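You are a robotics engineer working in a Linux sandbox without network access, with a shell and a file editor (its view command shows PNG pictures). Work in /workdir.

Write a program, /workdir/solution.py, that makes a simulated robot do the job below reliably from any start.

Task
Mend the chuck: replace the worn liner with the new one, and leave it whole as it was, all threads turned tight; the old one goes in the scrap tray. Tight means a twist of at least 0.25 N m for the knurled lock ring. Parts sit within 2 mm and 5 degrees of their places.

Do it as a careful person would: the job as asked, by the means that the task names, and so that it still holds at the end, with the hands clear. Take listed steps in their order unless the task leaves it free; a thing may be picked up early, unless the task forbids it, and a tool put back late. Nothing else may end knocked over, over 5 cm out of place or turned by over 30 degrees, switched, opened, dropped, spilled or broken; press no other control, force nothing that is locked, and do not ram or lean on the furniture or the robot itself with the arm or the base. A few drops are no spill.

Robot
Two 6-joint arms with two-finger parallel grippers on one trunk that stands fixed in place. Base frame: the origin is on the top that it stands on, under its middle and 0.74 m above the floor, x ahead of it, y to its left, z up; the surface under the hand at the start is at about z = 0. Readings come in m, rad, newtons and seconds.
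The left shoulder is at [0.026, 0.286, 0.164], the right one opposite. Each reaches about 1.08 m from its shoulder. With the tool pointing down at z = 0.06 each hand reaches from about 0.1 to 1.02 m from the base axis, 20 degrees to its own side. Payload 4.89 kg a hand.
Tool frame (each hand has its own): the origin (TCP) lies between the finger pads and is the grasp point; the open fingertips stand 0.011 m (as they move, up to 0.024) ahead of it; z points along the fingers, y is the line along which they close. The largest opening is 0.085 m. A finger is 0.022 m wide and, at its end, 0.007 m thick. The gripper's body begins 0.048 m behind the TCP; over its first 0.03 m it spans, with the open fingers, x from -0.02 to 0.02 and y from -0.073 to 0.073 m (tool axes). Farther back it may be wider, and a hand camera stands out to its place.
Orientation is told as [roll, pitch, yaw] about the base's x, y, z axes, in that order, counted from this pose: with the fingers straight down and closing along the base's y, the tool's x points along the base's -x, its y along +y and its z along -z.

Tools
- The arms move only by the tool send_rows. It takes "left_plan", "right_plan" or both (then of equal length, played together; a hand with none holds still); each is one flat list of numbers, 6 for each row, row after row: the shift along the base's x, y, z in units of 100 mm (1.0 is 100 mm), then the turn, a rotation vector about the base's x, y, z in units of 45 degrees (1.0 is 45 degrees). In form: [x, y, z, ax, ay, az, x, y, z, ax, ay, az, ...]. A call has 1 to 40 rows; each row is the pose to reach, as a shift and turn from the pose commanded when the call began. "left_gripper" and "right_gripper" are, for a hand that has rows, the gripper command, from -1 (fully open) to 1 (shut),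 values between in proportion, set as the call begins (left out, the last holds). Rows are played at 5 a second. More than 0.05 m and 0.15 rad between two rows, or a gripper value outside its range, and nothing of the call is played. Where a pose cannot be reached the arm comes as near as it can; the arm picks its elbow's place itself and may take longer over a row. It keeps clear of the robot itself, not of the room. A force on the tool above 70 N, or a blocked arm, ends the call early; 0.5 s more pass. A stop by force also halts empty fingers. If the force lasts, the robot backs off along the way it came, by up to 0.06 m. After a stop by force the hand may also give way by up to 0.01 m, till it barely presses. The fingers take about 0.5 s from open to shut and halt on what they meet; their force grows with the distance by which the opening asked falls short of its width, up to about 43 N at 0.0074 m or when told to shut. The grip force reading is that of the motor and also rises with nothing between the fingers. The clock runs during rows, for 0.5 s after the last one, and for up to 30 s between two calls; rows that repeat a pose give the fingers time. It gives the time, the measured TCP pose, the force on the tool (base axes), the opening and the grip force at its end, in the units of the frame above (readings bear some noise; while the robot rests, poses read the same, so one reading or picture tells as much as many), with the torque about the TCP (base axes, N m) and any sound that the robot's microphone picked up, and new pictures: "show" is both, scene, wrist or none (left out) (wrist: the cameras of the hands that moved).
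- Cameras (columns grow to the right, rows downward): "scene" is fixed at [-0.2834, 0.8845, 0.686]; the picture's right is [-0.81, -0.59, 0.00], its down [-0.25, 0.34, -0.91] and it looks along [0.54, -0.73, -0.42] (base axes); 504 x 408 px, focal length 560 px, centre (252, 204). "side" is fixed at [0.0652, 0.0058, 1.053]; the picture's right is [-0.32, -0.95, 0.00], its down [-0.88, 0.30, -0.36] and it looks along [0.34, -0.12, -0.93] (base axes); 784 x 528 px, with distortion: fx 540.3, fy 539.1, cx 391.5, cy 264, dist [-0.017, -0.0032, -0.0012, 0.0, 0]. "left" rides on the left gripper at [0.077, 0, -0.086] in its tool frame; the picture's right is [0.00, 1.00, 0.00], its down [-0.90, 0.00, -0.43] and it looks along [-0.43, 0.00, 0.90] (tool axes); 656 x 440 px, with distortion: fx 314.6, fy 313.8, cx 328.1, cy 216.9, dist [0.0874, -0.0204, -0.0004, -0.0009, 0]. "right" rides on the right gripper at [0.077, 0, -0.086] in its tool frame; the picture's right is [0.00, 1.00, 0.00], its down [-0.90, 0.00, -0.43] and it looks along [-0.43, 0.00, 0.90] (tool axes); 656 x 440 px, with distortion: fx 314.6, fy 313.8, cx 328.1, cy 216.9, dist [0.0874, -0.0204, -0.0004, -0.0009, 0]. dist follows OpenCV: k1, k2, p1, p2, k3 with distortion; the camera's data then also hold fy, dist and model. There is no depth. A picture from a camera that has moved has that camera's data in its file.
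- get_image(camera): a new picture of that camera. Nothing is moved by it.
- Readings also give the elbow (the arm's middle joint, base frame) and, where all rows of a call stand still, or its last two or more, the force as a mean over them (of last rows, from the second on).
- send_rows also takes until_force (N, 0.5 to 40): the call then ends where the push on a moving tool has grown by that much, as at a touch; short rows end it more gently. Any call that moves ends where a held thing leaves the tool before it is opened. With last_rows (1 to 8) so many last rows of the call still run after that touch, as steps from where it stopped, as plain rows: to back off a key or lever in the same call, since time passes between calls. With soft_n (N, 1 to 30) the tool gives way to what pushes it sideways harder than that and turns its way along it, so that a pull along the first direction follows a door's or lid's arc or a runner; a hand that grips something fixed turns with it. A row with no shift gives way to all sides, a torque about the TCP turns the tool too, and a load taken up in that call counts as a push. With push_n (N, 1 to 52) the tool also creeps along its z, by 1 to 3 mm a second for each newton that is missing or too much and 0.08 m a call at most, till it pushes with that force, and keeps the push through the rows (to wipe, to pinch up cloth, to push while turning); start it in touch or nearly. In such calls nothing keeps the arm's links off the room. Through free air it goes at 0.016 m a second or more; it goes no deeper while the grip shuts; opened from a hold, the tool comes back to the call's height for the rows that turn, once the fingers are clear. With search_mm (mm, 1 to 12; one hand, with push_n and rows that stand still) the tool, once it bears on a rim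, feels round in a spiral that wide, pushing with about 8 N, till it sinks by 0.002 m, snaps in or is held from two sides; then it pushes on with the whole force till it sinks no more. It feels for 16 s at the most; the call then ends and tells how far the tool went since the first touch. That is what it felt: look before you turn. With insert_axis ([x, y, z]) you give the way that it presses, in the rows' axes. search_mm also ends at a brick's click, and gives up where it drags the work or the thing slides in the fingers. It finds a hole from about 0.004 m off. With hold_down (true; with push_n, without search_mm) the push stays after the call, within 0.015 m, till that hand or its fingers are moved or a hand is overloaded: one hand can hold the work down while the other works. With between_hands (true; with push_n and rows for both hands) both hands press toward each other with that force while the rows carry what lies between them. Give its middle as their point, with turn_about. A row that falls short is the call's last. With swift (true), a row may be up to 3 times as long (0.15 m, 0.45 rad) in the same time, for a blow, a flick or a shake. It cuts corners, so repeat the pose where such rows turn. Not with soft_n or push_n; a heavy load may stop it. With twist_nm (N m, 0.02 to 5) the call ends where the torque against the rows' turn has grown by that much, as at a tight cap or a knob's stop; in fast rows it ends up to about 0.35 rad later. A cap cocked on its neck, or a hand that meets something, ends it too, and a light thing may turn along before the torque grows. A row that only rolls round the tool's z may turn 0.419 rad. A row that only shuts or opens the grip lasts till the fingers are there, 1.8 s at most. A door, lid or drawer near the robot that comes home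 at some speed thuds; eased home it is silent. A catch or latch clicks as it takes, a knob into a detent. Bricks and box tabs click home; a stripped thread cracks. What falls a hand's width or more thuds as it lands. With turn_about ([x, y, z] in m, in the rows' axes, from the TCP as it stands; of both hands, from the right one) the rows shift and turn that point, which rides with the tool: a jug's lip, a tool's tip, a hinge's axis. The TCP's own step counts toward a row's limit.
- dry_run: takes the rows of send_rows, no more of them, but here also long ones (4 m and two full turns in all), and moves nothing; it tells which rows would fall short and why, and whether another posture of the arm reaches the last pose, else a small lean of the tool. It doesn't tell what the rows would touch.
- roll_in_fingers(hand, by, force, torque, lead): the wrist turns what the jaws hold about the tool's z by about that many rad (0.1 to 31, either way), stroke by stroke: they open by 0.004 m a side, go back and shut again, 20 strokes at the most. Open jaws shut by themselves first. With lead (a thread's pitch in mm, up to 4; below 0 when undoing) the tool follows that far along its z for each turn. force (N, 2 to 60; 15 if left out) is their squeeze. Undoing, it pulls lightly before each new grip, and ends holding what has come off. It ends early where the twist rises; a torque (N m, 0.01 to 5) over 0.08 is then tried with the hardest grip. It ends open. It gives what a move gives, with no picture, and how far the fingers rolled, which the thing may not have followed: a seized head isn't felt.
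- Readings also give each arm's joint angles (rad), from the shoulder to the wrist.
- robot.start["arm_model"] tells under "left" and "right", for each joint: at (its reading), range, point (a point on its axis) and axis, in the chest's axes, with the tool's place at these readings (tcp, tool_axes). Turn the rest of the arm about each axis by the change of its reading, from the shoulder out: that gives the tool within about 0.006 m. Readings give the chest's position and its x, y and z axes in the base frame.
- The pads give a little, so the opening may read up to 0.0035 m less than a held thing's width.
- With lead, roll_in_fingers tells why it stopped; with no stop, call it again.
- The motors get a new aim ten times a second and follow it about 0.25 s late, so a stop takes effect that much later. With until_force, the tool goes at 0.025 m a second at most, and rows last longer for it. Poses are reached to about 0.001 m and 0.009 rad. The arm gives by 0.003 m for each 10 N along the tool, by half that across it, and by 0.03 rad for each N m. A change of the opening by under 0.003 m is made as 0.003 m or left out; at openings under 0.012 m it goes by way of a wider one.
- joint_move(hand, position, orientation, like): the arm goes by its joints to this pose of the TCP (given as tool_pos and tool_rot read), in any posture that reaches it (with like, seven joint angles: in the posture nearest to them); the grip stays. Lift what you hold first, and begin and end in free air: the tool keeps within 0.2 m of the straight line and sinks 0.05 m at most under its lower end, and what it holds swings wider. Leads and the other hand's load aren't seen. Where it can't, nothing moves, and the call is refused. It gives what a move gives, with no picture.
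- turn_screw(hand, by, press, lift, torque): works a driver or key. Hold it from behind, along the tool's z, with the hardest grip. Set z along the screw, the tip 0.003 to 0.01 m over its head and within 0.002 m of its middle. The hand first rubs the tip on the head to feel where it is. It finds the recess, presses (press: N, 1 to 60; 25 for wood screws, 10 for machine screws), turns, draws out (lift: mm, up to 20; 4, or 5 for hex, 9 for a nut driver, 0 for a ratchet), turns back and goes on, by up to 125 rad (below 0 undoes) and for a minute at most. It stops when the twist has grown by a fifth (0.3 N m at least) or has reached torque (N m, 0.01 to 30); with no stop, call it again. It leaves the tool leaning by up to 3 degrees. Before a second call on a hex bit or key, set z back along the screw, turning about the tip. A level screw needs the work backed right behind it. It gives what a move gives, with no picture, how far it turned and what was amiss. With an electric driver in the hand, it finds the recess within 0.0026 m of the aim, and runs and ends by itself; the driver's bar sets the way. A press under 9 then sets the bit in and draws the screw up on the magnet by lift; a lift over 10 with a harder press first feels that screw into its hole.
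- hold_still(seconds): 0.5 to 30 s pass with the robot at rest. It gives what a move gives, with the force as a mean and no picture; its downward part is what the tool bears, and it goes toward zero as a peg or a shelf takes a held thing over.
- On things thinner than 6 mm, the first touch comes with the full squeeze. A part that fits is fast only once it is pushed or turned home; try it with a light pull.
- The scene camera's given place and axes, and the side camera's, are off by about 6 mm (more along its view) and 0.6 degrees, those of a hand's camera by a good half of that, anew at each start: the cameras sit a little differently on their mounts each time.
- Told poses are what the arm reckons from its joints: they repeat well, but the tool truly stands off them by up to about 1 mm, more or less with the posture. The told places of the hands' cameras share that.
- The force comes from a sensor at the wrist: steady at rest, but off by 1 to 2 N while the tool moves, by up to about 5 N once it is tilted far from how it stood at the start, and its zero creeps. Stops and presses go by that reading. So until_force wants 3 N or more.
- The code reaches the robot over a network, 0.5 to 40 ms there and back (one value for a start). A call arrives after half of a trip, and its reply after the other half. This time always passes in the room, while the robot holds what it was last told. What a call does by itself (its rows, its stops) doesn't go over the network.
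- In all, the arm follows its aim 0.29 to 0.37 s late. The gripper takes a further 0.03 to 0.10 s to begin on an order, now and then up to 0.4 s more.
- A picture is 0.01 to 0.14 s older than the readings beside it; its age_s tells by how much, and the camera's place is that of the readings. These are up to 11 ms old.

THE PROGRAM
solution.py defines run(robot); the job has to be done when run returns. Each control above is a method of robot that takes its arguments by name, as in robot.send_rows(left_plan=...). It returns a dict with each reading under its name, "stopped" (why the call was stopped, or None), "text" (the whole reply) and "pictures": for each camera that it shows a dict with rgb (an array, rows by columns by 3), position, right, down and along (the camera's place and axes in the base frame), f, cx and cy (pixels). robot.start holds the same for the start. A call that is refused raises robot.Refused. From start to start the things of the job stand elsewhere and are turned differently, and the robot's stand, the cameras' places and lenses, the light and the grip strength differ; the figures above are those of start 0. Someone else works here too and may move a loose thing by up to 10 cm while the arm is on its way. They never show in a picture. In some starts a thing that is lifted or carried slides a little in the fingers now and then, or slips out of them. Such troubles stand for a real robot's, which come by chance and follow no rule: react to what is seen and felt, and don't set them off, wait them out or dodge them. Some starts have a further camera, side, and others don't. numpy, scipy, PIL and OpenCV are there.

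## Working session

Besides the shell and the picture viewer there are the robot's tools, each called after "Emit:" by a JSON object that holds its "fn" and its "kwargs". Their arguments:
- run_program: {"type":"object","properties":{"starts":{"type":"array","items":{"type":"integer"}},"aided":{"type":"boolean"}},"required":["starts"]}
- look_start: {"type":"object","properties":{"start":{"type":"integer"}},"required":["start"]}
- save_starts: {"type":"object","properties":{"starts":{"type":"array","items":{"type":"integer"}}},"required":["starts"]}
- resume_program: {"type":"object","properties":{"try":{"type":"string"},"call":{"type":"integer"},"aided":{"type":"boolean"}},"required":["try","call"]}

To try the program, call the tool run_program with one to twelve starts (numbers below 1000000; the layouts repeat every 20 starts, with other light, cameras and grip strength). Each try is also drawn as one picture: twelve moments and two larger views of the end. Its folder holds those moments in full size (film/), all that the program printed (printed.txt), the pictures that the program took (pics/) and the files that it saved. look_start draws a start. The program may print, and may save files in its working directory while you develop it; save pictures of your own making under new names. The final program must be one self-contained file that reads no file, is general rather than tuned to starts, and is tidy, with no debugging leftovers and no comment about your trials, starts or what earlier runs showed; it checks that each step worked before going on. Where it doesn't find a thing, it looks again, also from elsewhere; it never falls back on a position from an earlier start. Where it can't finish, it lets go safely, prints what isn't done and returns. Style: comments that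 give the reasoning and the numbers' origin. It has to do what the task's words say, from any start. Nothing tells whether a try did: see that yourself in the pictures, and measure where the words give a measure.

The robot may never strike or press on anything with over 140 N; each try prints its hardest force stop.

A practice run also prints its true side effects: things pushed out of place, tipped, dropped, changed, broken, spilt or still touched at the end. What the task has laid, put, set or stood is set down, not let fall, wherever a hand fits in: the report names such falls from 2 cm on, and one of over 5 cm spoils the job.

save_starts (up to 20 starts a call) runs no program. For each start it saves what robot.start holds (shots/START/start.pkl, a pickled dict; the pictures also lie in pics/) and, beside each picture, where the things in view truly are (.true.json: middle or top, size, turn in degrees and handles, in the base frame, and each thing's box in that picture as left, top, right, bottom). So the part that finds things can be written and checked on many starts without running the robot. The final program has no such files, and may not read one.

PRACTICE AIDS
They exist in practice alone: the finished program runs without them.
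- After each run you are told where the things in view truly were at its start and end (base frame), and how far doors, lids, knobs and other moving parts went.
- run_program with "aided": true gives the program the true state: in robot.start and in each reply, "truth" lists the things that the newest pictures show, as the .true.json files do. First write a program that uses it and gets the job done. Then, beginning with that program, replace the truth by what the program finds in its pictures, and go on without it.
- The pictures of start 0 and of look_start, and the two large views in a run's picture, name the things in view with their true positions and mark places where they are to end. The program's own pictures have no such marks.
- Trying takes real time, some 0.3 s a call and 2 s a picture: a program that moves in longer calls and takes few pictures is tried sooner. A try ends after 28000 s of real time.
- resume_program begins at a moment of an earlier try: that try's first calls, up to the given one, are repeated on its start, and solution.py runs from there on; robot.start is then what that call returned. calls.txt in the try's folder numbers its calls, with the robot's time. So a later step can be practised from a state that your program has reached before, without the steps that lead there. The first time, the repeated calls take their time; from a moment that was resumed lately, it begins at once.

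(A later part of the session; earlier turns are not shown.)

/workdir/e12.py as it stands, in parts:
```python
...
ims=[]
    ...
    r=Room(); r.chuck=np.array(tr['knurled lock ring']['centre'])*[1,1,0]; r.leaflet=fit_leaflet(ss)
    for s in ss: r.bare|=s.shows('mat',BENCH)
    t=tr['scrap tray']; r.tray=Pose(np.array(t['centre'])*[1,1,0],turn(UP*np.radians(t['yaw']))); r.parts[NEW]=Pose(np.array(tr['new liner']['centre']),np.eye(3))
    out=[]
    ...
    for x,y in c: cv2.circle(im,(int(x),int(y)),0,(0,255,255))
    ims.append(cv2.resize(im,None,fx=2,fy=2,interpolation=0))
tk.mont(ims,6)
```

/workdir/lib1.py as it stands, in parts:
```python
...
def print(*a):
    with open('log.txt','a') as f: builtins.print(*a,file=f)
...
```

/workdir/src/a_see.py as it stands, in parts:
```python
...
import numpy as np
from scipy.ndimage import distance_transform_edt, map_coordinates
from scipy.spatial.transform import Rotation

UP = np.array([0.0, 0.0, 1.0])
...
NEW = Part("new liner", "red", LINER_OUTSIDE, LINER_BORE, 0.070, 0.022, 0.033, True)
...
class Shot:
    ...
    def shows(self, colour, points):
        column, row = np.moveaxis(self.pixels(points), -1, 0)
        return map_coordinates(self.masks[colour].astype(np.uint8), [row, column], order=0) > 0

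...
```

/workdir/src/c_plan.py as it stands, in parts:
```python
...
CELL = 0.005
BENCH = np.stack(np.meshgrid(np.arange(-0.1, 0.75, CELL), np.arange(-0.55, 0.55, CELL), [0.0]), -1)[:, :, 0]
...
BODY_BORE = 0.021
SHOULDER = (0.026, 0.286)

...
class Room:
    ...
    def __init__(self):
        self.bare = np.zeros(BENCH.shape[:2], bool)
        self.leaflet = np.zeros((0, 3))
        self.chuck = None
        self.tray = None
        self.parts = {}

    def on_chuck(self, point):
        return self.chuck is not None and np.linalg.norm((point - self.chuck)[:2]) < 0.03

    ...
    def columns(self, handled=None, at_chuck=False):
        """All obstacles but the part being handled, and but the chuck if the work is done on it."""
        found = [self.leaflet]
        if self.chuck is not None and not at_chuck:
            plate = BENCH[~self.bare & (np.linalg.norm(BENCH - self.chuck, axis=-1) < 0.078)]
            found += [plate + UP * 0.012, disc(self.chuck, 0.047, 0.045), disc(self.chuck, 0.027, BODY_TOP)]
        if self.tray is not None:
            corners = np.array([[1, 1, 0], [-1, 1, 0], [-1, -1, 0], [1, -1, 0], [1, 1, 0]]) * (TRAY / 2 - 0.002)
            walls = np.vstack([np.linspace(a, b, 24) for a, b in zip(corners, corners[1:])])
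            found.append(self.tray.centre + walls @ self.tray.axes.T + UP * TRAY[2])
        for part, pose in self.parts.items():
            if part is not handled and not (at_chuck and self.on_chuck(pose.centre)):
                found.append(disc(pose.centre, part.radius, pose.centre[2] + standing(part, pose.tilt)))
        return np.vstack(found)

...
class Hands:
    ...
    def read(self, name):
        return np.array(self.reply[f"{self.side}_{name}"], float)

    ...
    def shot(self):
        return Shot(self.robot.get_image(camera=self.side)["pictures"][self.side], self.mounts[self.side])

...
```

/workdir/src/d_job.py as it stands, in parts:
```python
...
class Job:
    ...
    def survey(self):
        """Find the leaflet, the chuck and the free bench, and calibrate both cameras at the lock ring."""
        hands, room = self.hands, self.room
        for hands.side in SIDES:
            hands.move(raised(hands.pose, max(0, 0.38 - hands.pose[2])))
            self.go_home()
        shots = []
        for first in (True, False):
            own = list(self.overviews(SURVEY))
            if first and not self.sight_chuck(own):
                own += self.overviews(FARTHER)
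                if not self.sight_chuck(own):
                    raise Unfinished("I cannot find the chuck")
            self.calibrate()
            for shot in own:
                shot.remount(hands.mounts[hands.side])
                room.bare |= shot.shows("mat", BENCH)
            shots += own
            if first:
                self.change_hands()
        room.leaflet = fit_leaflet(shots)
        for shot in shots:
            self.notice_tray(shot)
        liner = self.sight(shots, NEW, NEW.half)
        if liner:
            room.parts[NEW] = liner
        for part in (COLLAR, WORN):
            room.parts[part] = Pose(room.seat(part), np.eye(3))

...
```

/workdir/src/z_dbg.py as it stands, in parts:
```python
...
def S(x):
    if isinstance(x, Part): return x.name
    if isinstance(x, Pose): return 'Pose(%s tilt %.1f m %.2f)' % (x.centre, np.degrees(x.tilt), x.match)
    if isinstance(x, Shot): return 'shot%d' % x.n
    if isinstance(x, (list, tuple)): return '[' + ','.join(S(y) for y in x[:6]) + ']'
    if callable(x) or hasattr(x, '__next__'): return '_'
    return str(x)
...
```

View /workdir/g.png

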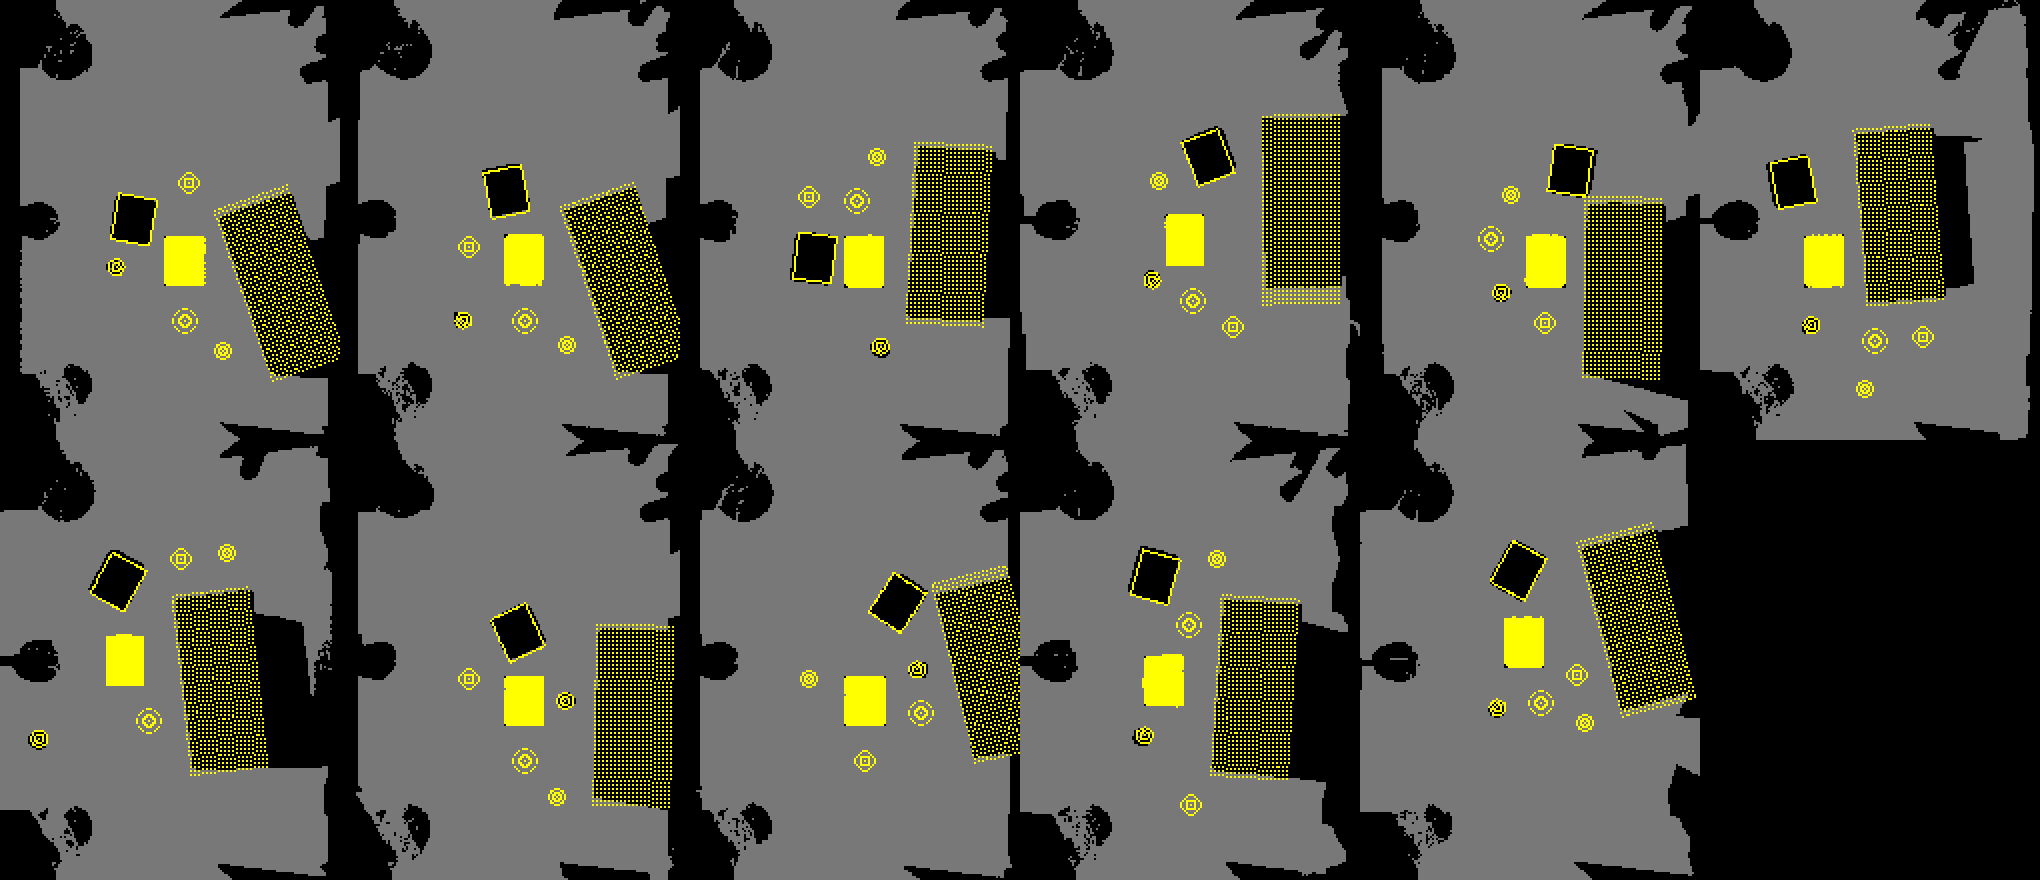

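```bash
cd /workdir; python - <<'E'
p='/workdir/src/c_plan.py'; s=open(p).read()
def rep(a,b):
    global s
    assert s.count(a)==1,a
    s=s.replace(a,b)
rep('''        self.leaflet = np.zeros((0, 3))
''','''        self.leaflet = self.clutter = np.zeros((0, 3))
''')
rep('''    def on_chuck(self''','''    def map_bench(self, shots):
        """Note where the mat lies bare, and where white things that are no part of the job stand on it."""
        self.bare = np.any([shot.shows("mat", BENCH) for shot in shots], 0)
        white = np.sum([shot.shows("white", BENCH) for shot in shots], 0) > 1
        cells = BENCH[::2, ::2][binary_opening(white & ~self.bare, np.ones((3, 3)))[::2, ::2]]
        unexplained = KDTree(self.columns()[:, :2]).query(cells[:, :2])[0] > 0.05
        self.clutter = cells[unexplained & (cells[:, 0] > 0.25)] + UP * CLUTTER_TOP

    def on_chuck(self''')
rep('found = [self.leaflet]','found = [self.leaflet, self.clutter]')
rep('SHOULDER = ','CLUTTER_TOP = 0.15\nSHOULDER = ')
open(p,'w').write(s)
p='/workdir/src/a_see.py'; s=open(p).read()
rep('import distance_transform_edt, map_coordinates\n','import binary_opening, distance_transform_edt, map_coordinates\nfrom scipy.spatial import KDTree\n')
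open(p,'w').write(s)
p='/workdir/src/d_job.py'; s=open(p).read()
rep('''                room.bare |= shot.shows("mat", BENCH)
''','')
rep('''            room.parts[NEW] = liner
''','''            room.parts[NEW] = liner
        room.map_bench(shots)
''')
open(p,'w').write(s)
E
./mk.sh; export OMP_NUM_THREADS=1; python - <<'E'
s=open('/workdir/e12.py').read()
s=s.replace("    for s in ss: r.bare|=s.shows('mat',BENCH)\n","").replace("    out=[]\n","    out=[]; r.map_bench(ss); print(len(r.clutter),end=' ')\n")
s=s.replace("    ims.append(","    for k,q in enumerate([q for n in range(1,11) for q in tk.S(run,n).d['truth'] if 'bottle' in q['name']]): cv2.circle(im,tuple(np.round((np.array(q['centre'][:2])-BENCH[0,0,:2])/CELL).astype(int).tolist()),5,(0,0,255))\n    ims.append(")
open('/workdir/e12.py','w').write(s)
E
python e12.py
```

```text
82 061_start21 [0.36 0.1 ] [(6, [0.36, 0.25]), (6, [0.37, -0.09]), (6, [0.46, 0.33])]
50 061_start24 [0.36 0.1 ] [(6, [0.36, 0.25]), (6, [0.22, 0.07]), (6, [0.47, 0.31])]
136 061_start26 [0.36 0.1 ] [(6, [0.34, -0.05]), (6, [0.22, -0.06]), (6, [0.39, -0.16])]
51 061_start28 [0.31 0.05] [(6, [0.33, 0.2]), (6, [0.43, 0.27]), (6, [0.25, -0.1])]
160 061_start29 [0.36 0.1 ] [(6, [0.23, 0.05]), (6, [0.36, 0.26]), (6, [0.28, -0.06])]
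238 061_start31 [0.21 0.1 ] [(6, [0.34, 0.3]), (6, [0.46, 0.29]), (6, [0.31, 0.42])]
379 055_start5 [0.21 0.  ] [(6, [0.27, 0.15]), (6, [0.35, -0.25]), (6, [0.47, -0.27])]
33 055_start3 [0.36 0.1 ] [(6, [0.36, 0.25]), (6, [0.22, 0.05]), (6, [0.44, 0.34])]
32 055_start16 [0.36 0.1 ] [(6, [0.5, 0.13]), (6, [0.36, 0.25]), (6, [0.22, 0.05])]
398 055_start17 [0.26 0.05] [(6, [0.32, -0.09]), (6, [0.33, 0.36]), (6, [0.39, -0.25])]
34 055_start2 [ 0.31 -0.05] [(6, [0.35, 0.11]), (6, [0.44, 0.04]), (6, [0.46, 0.16])]
008_start13 list index out of range
008_start19 [Errno 2] No such file or directory: 'runs/008_start19/s001.pkl'
008_start7 [Errno 2] No such file or directory: 'runs/008_start7/s001.pkl'
```

View /workdir/g.png

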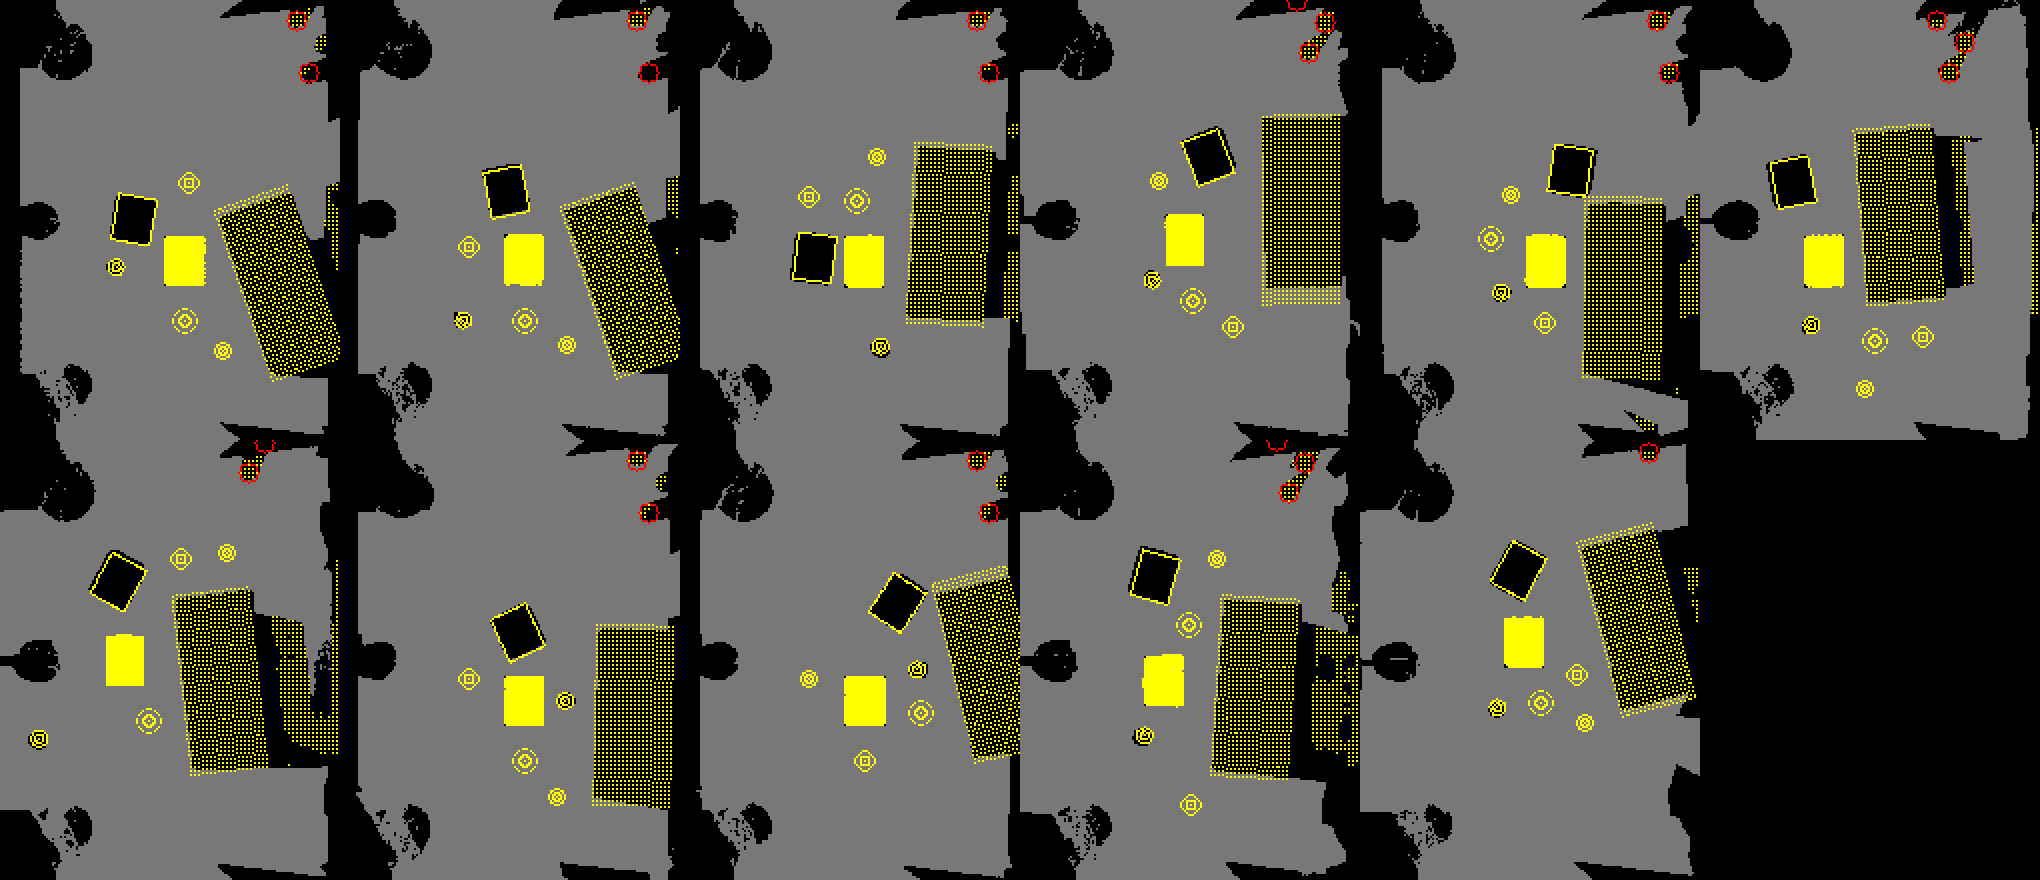

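Emit:
{"fn": "run_program", "kwargs": {"starts": [20,22,23,25,27,30,33,34,35,36,39,51], "aided": true}}

```text
start 20: the program ran to its end; ended at 646 s after 317 calls; force stops 0; side effects: none; picture: runs/062_start20/film.png
truly, at the start (base frame, m): new liner middle [0.352, 0.097, 0.012], turned -57.0 degrees; brass collar middle [0.36, -0.05, 0.079], turned -90.0 degrees; knurled lock ring middle [0.36, -0.05, 0.075], turned -90.0 degrees; worn liner middle [0.36, -0.05, 0.07], turned -90.0 degrees; scrap tray top [0.263, -0.264, 0.004], turned -73.0 degrees; lotion bottle middle [0.67, -0.52, 0.072], turned -110.0 degrees; leaflet middle [0.586, 0.064, 0.133], turned -90.0 degrees; lotion bottle middle [0.71, -0.595, 0.072], turned -96.0 degrees; lotion bottle middle [0.64, -0.65, 0.072], turned -82.0 degrees
truly, at the end (base frame, m): new liner middle [0.36, -0.05, 0.069], turned -56.0 degrees; brass collar middle [0.36, -0.05, 0.078], turned -89.0 degrees; knurled lock ring middle [0.36, -0.05, 0.074], turned 84.0 degrees; worn liner middle [0.262, -0.264, 0.016], turned -89.0 degrees; scrap tray top [0.263, -0.264, 0.004], turned -73.0 degrees; lotion bottle middle [0.67, -0.52, 0.072], turned -110.0 degrees; lotion bottle middle [0.64, -0.65, 0.072], turned -82.0 degrees
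Done: the new liner is in, the lock ring is tight and the worn liner lies in the scrap tray.
calls 317 shots 82 real 906

start 22: the program ran to its end; ended at 726 s after 349 calls; force stops 0; side effects: none; picture: runs/062_start22/film.png
truly, at the start (base frame, m): new liner middle [0.242, 0.117, 0.012], turned -34.0 degrees; brass collar middle [0.31, -0.05, 0.079], turned -90.0 degrees; knurled lock ring middle [0.31, -0.05, 0.075], turned -90.0 degrees; worn liner middle [0.31, -0.05, 0.07], turned -90.0 degrees; scrap tray top [0.294, -0.226, 0.004], turned -61.0 degrees; leaflet middle [0.593, -0.104, 0.133], turned -105.0 degrees; lotion bottle middle [0.62, -0.52, 0.072], turned -110.0 degrees; lotion bottle middle [0.66, -0.595, 0.072], turned -96.0 degrees; scrap tray middle [0.294, -0.226, 0.018], turned -61.0 degrees; lotion bottle middle [0.59, -0.65, 0.072], turned -82.0 degrees
truly, at the end (base frame, m): new liner middle [0.31, -0.05, 0.07], turned -37.0 degrees; brass collar middle [0.31, -0.05, 0.078], turned -92.0 degrees; knurled lock ring middle [0.31, -0.05, 0.074], turned 86.0 degrees; worn liner middle [0.293, -0.222, 0.016], turned -90.0 degrees; scrap tray top [0.294, -0.226, 0.004], turned -61.0 degrees; lotion bottle middle [0.62, -0.52, 0.072], turned -110.0 degrees; lotion bottle middle [0.59, -0.65, 0.072], turned -82.0 degrees; lotion bottle middle [0.66, -0.595, 0.072], turned -96.0 degrees
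Done: the new liner is in, the lock ring is tight and the worn liner lies in the scrap tray.
calls 349 shots 89 real 1010

start 23: the program ran to its end; ended at 679 s after 345 calls; force stops 0; side effects: none; picture: runs/062_start23/film.png
truly, at the start (base frame, m): new liner middle [0.461, 0.1, 0.012], turned -45.0 degrees; brass collar middle [0.36, 0.1, 0.079], turned -90.0 degrees; knurled lock ring middle [0.36, 0.1, 0.075], turned -90.0 degrees; worn liner middle [0.36, 0.1, 0.07], turned -90.0 degrees; scrap tray top [0.342, -0.07, 0.004], turned -115.0 degrees; lotion bottle middle [0.67, -0.37, 0.072], turned -110.0 degrees; scrap tray middle [0.342, -0.07, 0.018], turned -115.0 degrees; leaflet middle [0.635, 0.134, 0.133], turned -88.0 degrees; lotion bottle middle [0.71, -0.445, 0.072], turned -96.0 degrees; lotion bottle middle [0.64, -0.5, 0.072], turned -82.0 degrees
truly, at the end (base frame, m): new liner middle [0.36, 0.1, 0.07], turned -50.0 degrees; brass collar middle [0.36, 0.1, 0.078], turned -91.0 degrees; knurled lock ring middle [0.36, 0.1, 0.074], turned 89.0 degrees; worn liner middle [0.341, -0.069, 0.016], turned -90.0 degrees; scrap tray top [0.342, -0.07, 0.004], turned -115.0 degrees; lotion bottle middle [0.64, -0.5, 0.072], turned -82.0 degrees; lotion bottle middle [0.67, -0.37, 0.072], turned -110.0 degrees
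Done: the new liner is in, the lock ring is tight and the worn liner lies in the scrap tray.
calls 345 shots 90 real 981

start 25: the program ran to its end; ended at 766 s after 437 calls; force stops 0; side effects: none; picture: runs/062_start25/film.png
truly, at the start (base frame, m): new liner middle [-0.004, 0.194, 0.012], turned 65.0 degrees; brass collar middle [0.21, 0.0, 0.079], turned -90.0 degrees; knurled lock ring middle [0.21, 0.0, 0.075], turned -90.0 degrees; worn liner middle [0.21, 0.0, 0.07], turned -90.0 degrees; scrap tray top [0.193, -0.197, 0.004], turned -61.0 degrees; leaflet middle [0.451, 0.051, 0.133], turned -96.0 degrees; lotion bottle middle [0.52, -0.47, 0.072], turned -110.0 degrees; lotion bottle middle [0.56, -0.545, 0.072], turned -96.0 degrees; scrap tray middle [0.193, -0.197, 0.018], turned -61.0 degrees
truly, at the end (base frame, m): new liner middle [0.21, 0.0, 0.069], turned 146.0 degrees; brass collar middle [0.21, -0.001, 0.078], turned -87.0 degrees; knurled lock ring middle [0.21, 0.0, 0.074], turned 83.0 degrees; worn liner middle [0.192, -0.197, 0.016], turned -90.0 degrees; scrap tray top [0.193, -0.197, 0.004], turned -61.0 degrees; lotion bottle middle [0.52, -0.47, 0.072], turned -110.0 degrees; lotion bottle middle [0.49, -0.6, 0.072], turned -82.0 degrees; lotion bottle middle [0.56, -0.545, 0.072], turned -96.0 degrees
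Done: the new liner is in, the lock ring is tight and the worn liner lies in the scrap tray.
calls 437 shots 105 real 1060

start 27: the program ran to its end; ended at 704 s after 345 calls; force stops 0; side effects: none; picture: runs/062_start27/film.png
truly, at the start (base frame, m): new liner middle [0.061, 0.149, 0.012], turned -114.0 degrees; brass collar middle [0.26, 0.1, 0.079], turned -90.0 degrees; knurled lock ring middle [0.26, 0.1, 0.075], turned -90.0 degrees; worn liner middle [0.26, 0.1, 0.07], turned -90.0 degrees; scrap tray top [0.165, -0.064, 0.004], turned -67.0 degrees; leaflet middle [0.57, 0.064, 0.133], turned -90.0 degrees; lotion bottle middle [0.57, -0.37, 0.072], turned -110.0 degrees
truly, at the end (base frame, m): new liner middle [0.26, 0.1, 0.07], turned -124.0 degrees; brass collar middle [0.26, 0.1, 0.078], turned -90.0 degrees; knurled lock ring middle [0.26, 0.1, 0.074], turned 85.0 degrees; worn liner middle [0.163, -0.065, 0.016], turned -90.0 degrees; scrap tray top [0.165, -0.064, 0.004], turned -67.0 degrees; lotion bottle middle [0.54, -0.5, 0.072], turned -82.0 degrees; lotion bottle middle [0.57, -0.37, 0.072], turned -110.0 degrees; lotion bottle middle [0.61, -0.445, 0.072], turned -96.0 degrees
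Done: the new liner is in, the lock ring is tight and the worn liner lies in the scrap tray.
calls 345 shots 87 real 995

start 30: the program ran to its end; ended at 679 s after 327 calls; force stops 0; side effects: none; picture: runs/062_start30/film.png
truly, at the start (base frame, m): new liner middle [0.168, -0.015, 0.012], turned -168.0 degrees; brass collar middle [0.31, 0.1, 0.079], turned -90.0 degrees; knurled lock ring middle [0.31, 0.1, 0.075], turned -90.0 degrees; worn liner middle [0.31, 0.1, 0.07], turned -90.0 degrees; scrap tray top [0.273, -0.07, 0.004], turned -74.0 degrees; leaflet middle [0.537, 0.029, 0.133], turned -77.0 degrees; lotion bottle middle [0.62, -0.37, 0.072], turned -110.0 degrees; scrap tray middle [0.273, -0.07, 0.018], turned -74.0 degrees; lotion bottle middle [0.66, -0.445, 0.072], turned -96.0 degrees; lotion bottle middle [0.59, -0.5, 0.072], turned -82.0 degrees
truly, at the end (base frame, m): new liner middle [0.31, 0.1, 0.07], turned -169.0 degrees; brass collar middle [0.31, 0.1, 0.078], turned -91.0 degrees; knurled lock ring middle [0.31, 0.1, 0.074], turned 87.0 degrees; worn liner middle [0.273, -0.066, 0.016], turned -90.0 degrees; scrap tray top [0.273, -0.07, 0.004], turned -74.0 degrees; lotion bottle middle [0.59, -0.5, 0.072], turned -82.0 degrees; lotion bottle middle [0.62, -0.37, 0.072], turned -110.0 degrees; lotion bottle middle [0.66, -0.445, 0.072], turned -96.0 degrees
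Done: the new liner is in, the lock ring is tight and the worn liner lies in the scrap tray.
calls 327 shots 84 real 982

start 33: the program ran to its end; ended at 795 s after 465 calls; force stops 0; side effects: none; picture: runs/062_start33/film.png
truly, at the start (base frame, m): new liner middle [0.048, 0.179, 0.012], turned -163.0 degrees; brass collar middle [0.31, 0.1, 0.079], turned -90.0 degrees; knurled lock ring middle [0.31, 0.1, 0.075], turned -90.0 degrees; worn liner middle [0.31, 0.1, 0.07], turned -90.0 degrees; scrap tray top [0.181, -0.054, 0.004], turned -76.0 degrees; leaflet middle [0.624, 0.043, 0.133], turned -97.0 degrees; lotion bottle middle [0.62, -0.37, 0.072], turned -110.0 degrees
truly, at the end (base frame, m): new liner middle [0.31, 0.1, 0.07], turned 169.0 degrees; brass collar middle [0.31, 0.1, 0.078], turned -90.0 degrees; knurled lock ring middle [0.31, 0.1, 0.074], turned 84.0 degrees; worn liner middle [0.18, -0.054, 0.016], turned -89.0 degrees; scrap tray top [0.181, -0.054, 0.004], turned -76.0 degrees; lotion bottle middle [0.59, -0.5, 0.072], turned -82.0 degrees; lotion bottle middle [0.62, -0.37, 0.072], turned -110.0 degrees; lotion bottle middle [0.66, -0.445, 0.072], turned -96.0 degrees
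Done: the new liner is in, the lock ring is tight and the worn liner lies in the scrap tray.
calls 465 shots 114 real 1107

start 34: the program ran to its end; ended at 850 s after 522 calls; force stops 0; side effects: none; picture: runs/062_start34/film.png
truly, at the start (base frame, m): new liner middle [0.203, 0.2, 0.012], turned -35.0 degrees; brass collar middle [0.36, 0.1, 0.079], turned -90.0 degrees; knurled lock ring middle [0.36, 0.1, 0.075], turned -90.0 degrees; worn liner middle [0.36, 0.1, 0.07], turned -90.0 degrees; scrap tray top [0.295, -0.091, 0.004], turned -102.0 degrees; leaflet middle [0.57, 0.023, 0.133], turned -86.0 degrees; scrap tray middle [0.295, -0.091, 0.018], turned -102.0 degrees
truly, at the end (base frame, m): new liner middle [0.36, 0.1, 0.069], turned -9.0 degrees; brass collar middle [0.36, 0.1, 0.078], turned -92.0 degrees; knurled lock ring middle [0.36, 0.1, 0.074], turned 86.0 degrees; worn liner middle [0.294, -0.091, 0.016], turned -89.0 degrees; scrap tray top [0.295, -0.091, 0.004], turned -102.0 degrees; lotion bottle middle [0.64, -0.5, 0.072], turned -82.0 degrees; lotion bottle middle [0.67, -0.37, 0.072], turned -110.0 degrees
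Done: the new liner is in, the lock ring is tight and the worn liner lies in the scrap tray.
calls 522 shots 132 real 1212

start 35: the program ran to its end; ended at 690 s after 338 calls; force stops 0; side effects: none; picture: runs/062_start35/film.png
truly, at the start (base frame, m): new liner middle [0.23, 0.191, 0.012], turned -163.0 degrees; brass collar middle [0.36, 0.05, 0.079], turned -90.0 degrees; knurled lock ring middle [0.36, 0.05, 0.075], turned -90.0 degrees; worn liner middle [0.36, 0.05, 0.07], turned -90.0 degrees; scrap tray top [0.271, -0.094, 0.004], turned -114.0 degrees; leaflet middle [0.598, 0.119, 0.133], turned -95.0 degrees; scrap tray middle [0.271, -0.094, 0.018], turned -114.0 degrees
truly, at the end (base frame, m): new liner middle [0.36, 0.05, 0.069], turned -165.0 degrees; brass collar middle [0.36, 0.05, 0.078], turned -137.0 degrees; knurled lock ring middle [0.36, 0.05, 0.074], turned 83.0 degrees; worn liner middle [0.27, -0.093, 0.016], turned -90.0 degrees; scrap tray top [0.271, -0.094, 0.004], turned -114.0 degrees; lotion bottle middle [0.64, -0.55, 0.072], turned -82.0 degrees; lotion bottle middle [0.67, -0.42, 0.072], turned -110.0 degrees
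Done: the new liner is in, the lock ring is tight and the worn liner lies in the scrap tray.
calls 338 shots 89 real 950

start 36: the program ran to its end; ended at 723 s after 322 calls; force stops 0; side effects: none; picture: runs/062_start36/film.png
truly, at the start (base frame, m): new liner middle [0.491, 0.022, 0.012], turned 40.0 degrees; brass collar middle [0.36, 0.1, 0.079], turned -90.0 degrees; knurled lock ring middle [0.36, 0.1, 0.075], turned -90.0 degrees; worn liner middle [0.36, 0.1, 0.07], turned -90.0 degrees; scrap tray top [0.441, -0.145, 0.004], turned -57.0 degrees; scrap tray middle [0.441, -0.145, 0.018], turned -57.0 degrees; lotion bottle middle [0.67, -0.37, 0.072], turned -110.0 degrees; leaflet middle [0.68, 0.015, 0.133], turned -103.0 degrees; lotion bottle middle [0.71, -0.445, 0.072], turned -96.0 degrees; lotion bottle middle [0.64, -0.5, 0.072], turned -82.0 degrees
truly, at the end (base frame, m): new liner middle [0.36, 0.1, 0.069], turned 38.0 degrees; brass collar middle [0.36, 0.1, 0.078], turned -92.0 degrees; knurled lock ring middle [0.36, 0.1, 0.074], turned 79.0 degrees; worn liner middle [0.44, -0.145, 0.016], turned -90.0 degrees; scrap tray top [0.441, -0.145, 0.004], turned -57.0 degrees; lotion bottle middle [0.64, -0.5, 0.072], turned -82.0 degrees; lotion bottle middle [0.67, -0.37, 0.072], turned -110.0 degrees
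Done: the new liner is in, the lock ring is tight and the worn liner lies in the scrap tray.
calls 322 shots 82 real 970

start 39: the program ran to its end; ended at 710 s after 350 calls; force stops 0; side effects: none; picture: runs/062_start39/film.png
truly, at the start (base frame, m): new liner middle [0.011, 0.151, 0.012], turned -178.0 degrees; brass collar middle [0.21, 0.0, 0.079], turned -90.0 degrees; knurled lock ring middle [0.21, 0.0, 0.075], turned -90.0 degrees; worn liner middle [0.21, 0.0, 0.07], turned -90.0 degrees; scrap tray top [0.177, -0.216, 0.004], turned -101.0 degrees; lotion bottle middle [0.52, -0.47, 0.072], turned -110.0 degrees; lotion bottle middle [0.56, -0.545, 0.072], turned -96.0 degrees; lotion bottle middle [0.49, -0.6, 0.072], turned -82.0 degrees; leaflet middle [0.405, -0.026, 0.133], turned -84.0 degrees; scrap tray middle [0.177, -0.216, 0.018], turned -101.0 degrees
truly, at the end (base frame, m): new liner middle [0.21, 0.0, 0.07], turned -179.0 degrees; brass collar middle [0.21, -0.001, 0.078], turned -137.0 degrees; knurled lock ring middle [0.21, 0.0, 0.075], turned 143.0 degrees; worn liner middle [0.175, -0.216, 0.016], turned -90.0 degrees; scrap tray top [0.177, -0.216, 0.004], turned -101.0 degrees; lotion bottle middle [0.52, -0.47, 0.072], turned -110.0 degrees; lotion bottle middle [0.49, -0.6, 0.072], turned -82.0 degrees; lotion bottle middle [0.56, -0.545, 0.072], turned -96.0 degrees
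Done: the new liner is in, the lock ring is tight and the worn liner lies in the scrap tray.
calls 350 shots 86 real 965

start 51: the program ran to its end; ended at 739 s after 375 calls; force stops 0; side effects: none; picture: runs/062_start51/film.png
truly, at the start (base frame, m): new liner middle [0.177, 0.261, 0.012], turned -139.0 degrees; brass collar middle [0.21, 0.1, 0.079], turned -90.0 degrees; knurled lock ring middle [0.21, 0.1, 0.075], turned -90.0 degrees; worn liner middle [0.21, 0.1, 0.07], turned -90.0 degrees; scrap tray top [0.131, -0.096, 0.004], turned -101.0 degrees; leaflet middle [0.4, -0.012, 0.133], turned -94.0 degrees
truly, at the end (base frame, m): new liner middle [0.21, 0.1, 0.07], turned -118.0 degrees; brass collar middle [0.21, 0.1, 0.078], turned -138.0 degrees; knurled lock ring middle [0.21, 0.1, 0.075], turned 88.0 degrees; worn liner middle [0.13, -0.096, 0.016], turned -90.0 degrees; scrap tray top [0.131, -0.096, 0.004], turned -101.0 degrees; lotion bottle middle [0.49, -0.5, 0.072], turned -82.0 degrees; lotion bottle middle [0.56, -0.445, 0.072], turned -96.0 degrees; lotion bottle middle [0.52, -0.37, 0.072], turned -110.0 degrees
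Done: the new liner is in, the lock ring is tight and the worn liner lies in the scrap tray.
calls 375 shots 93 real 1073
```

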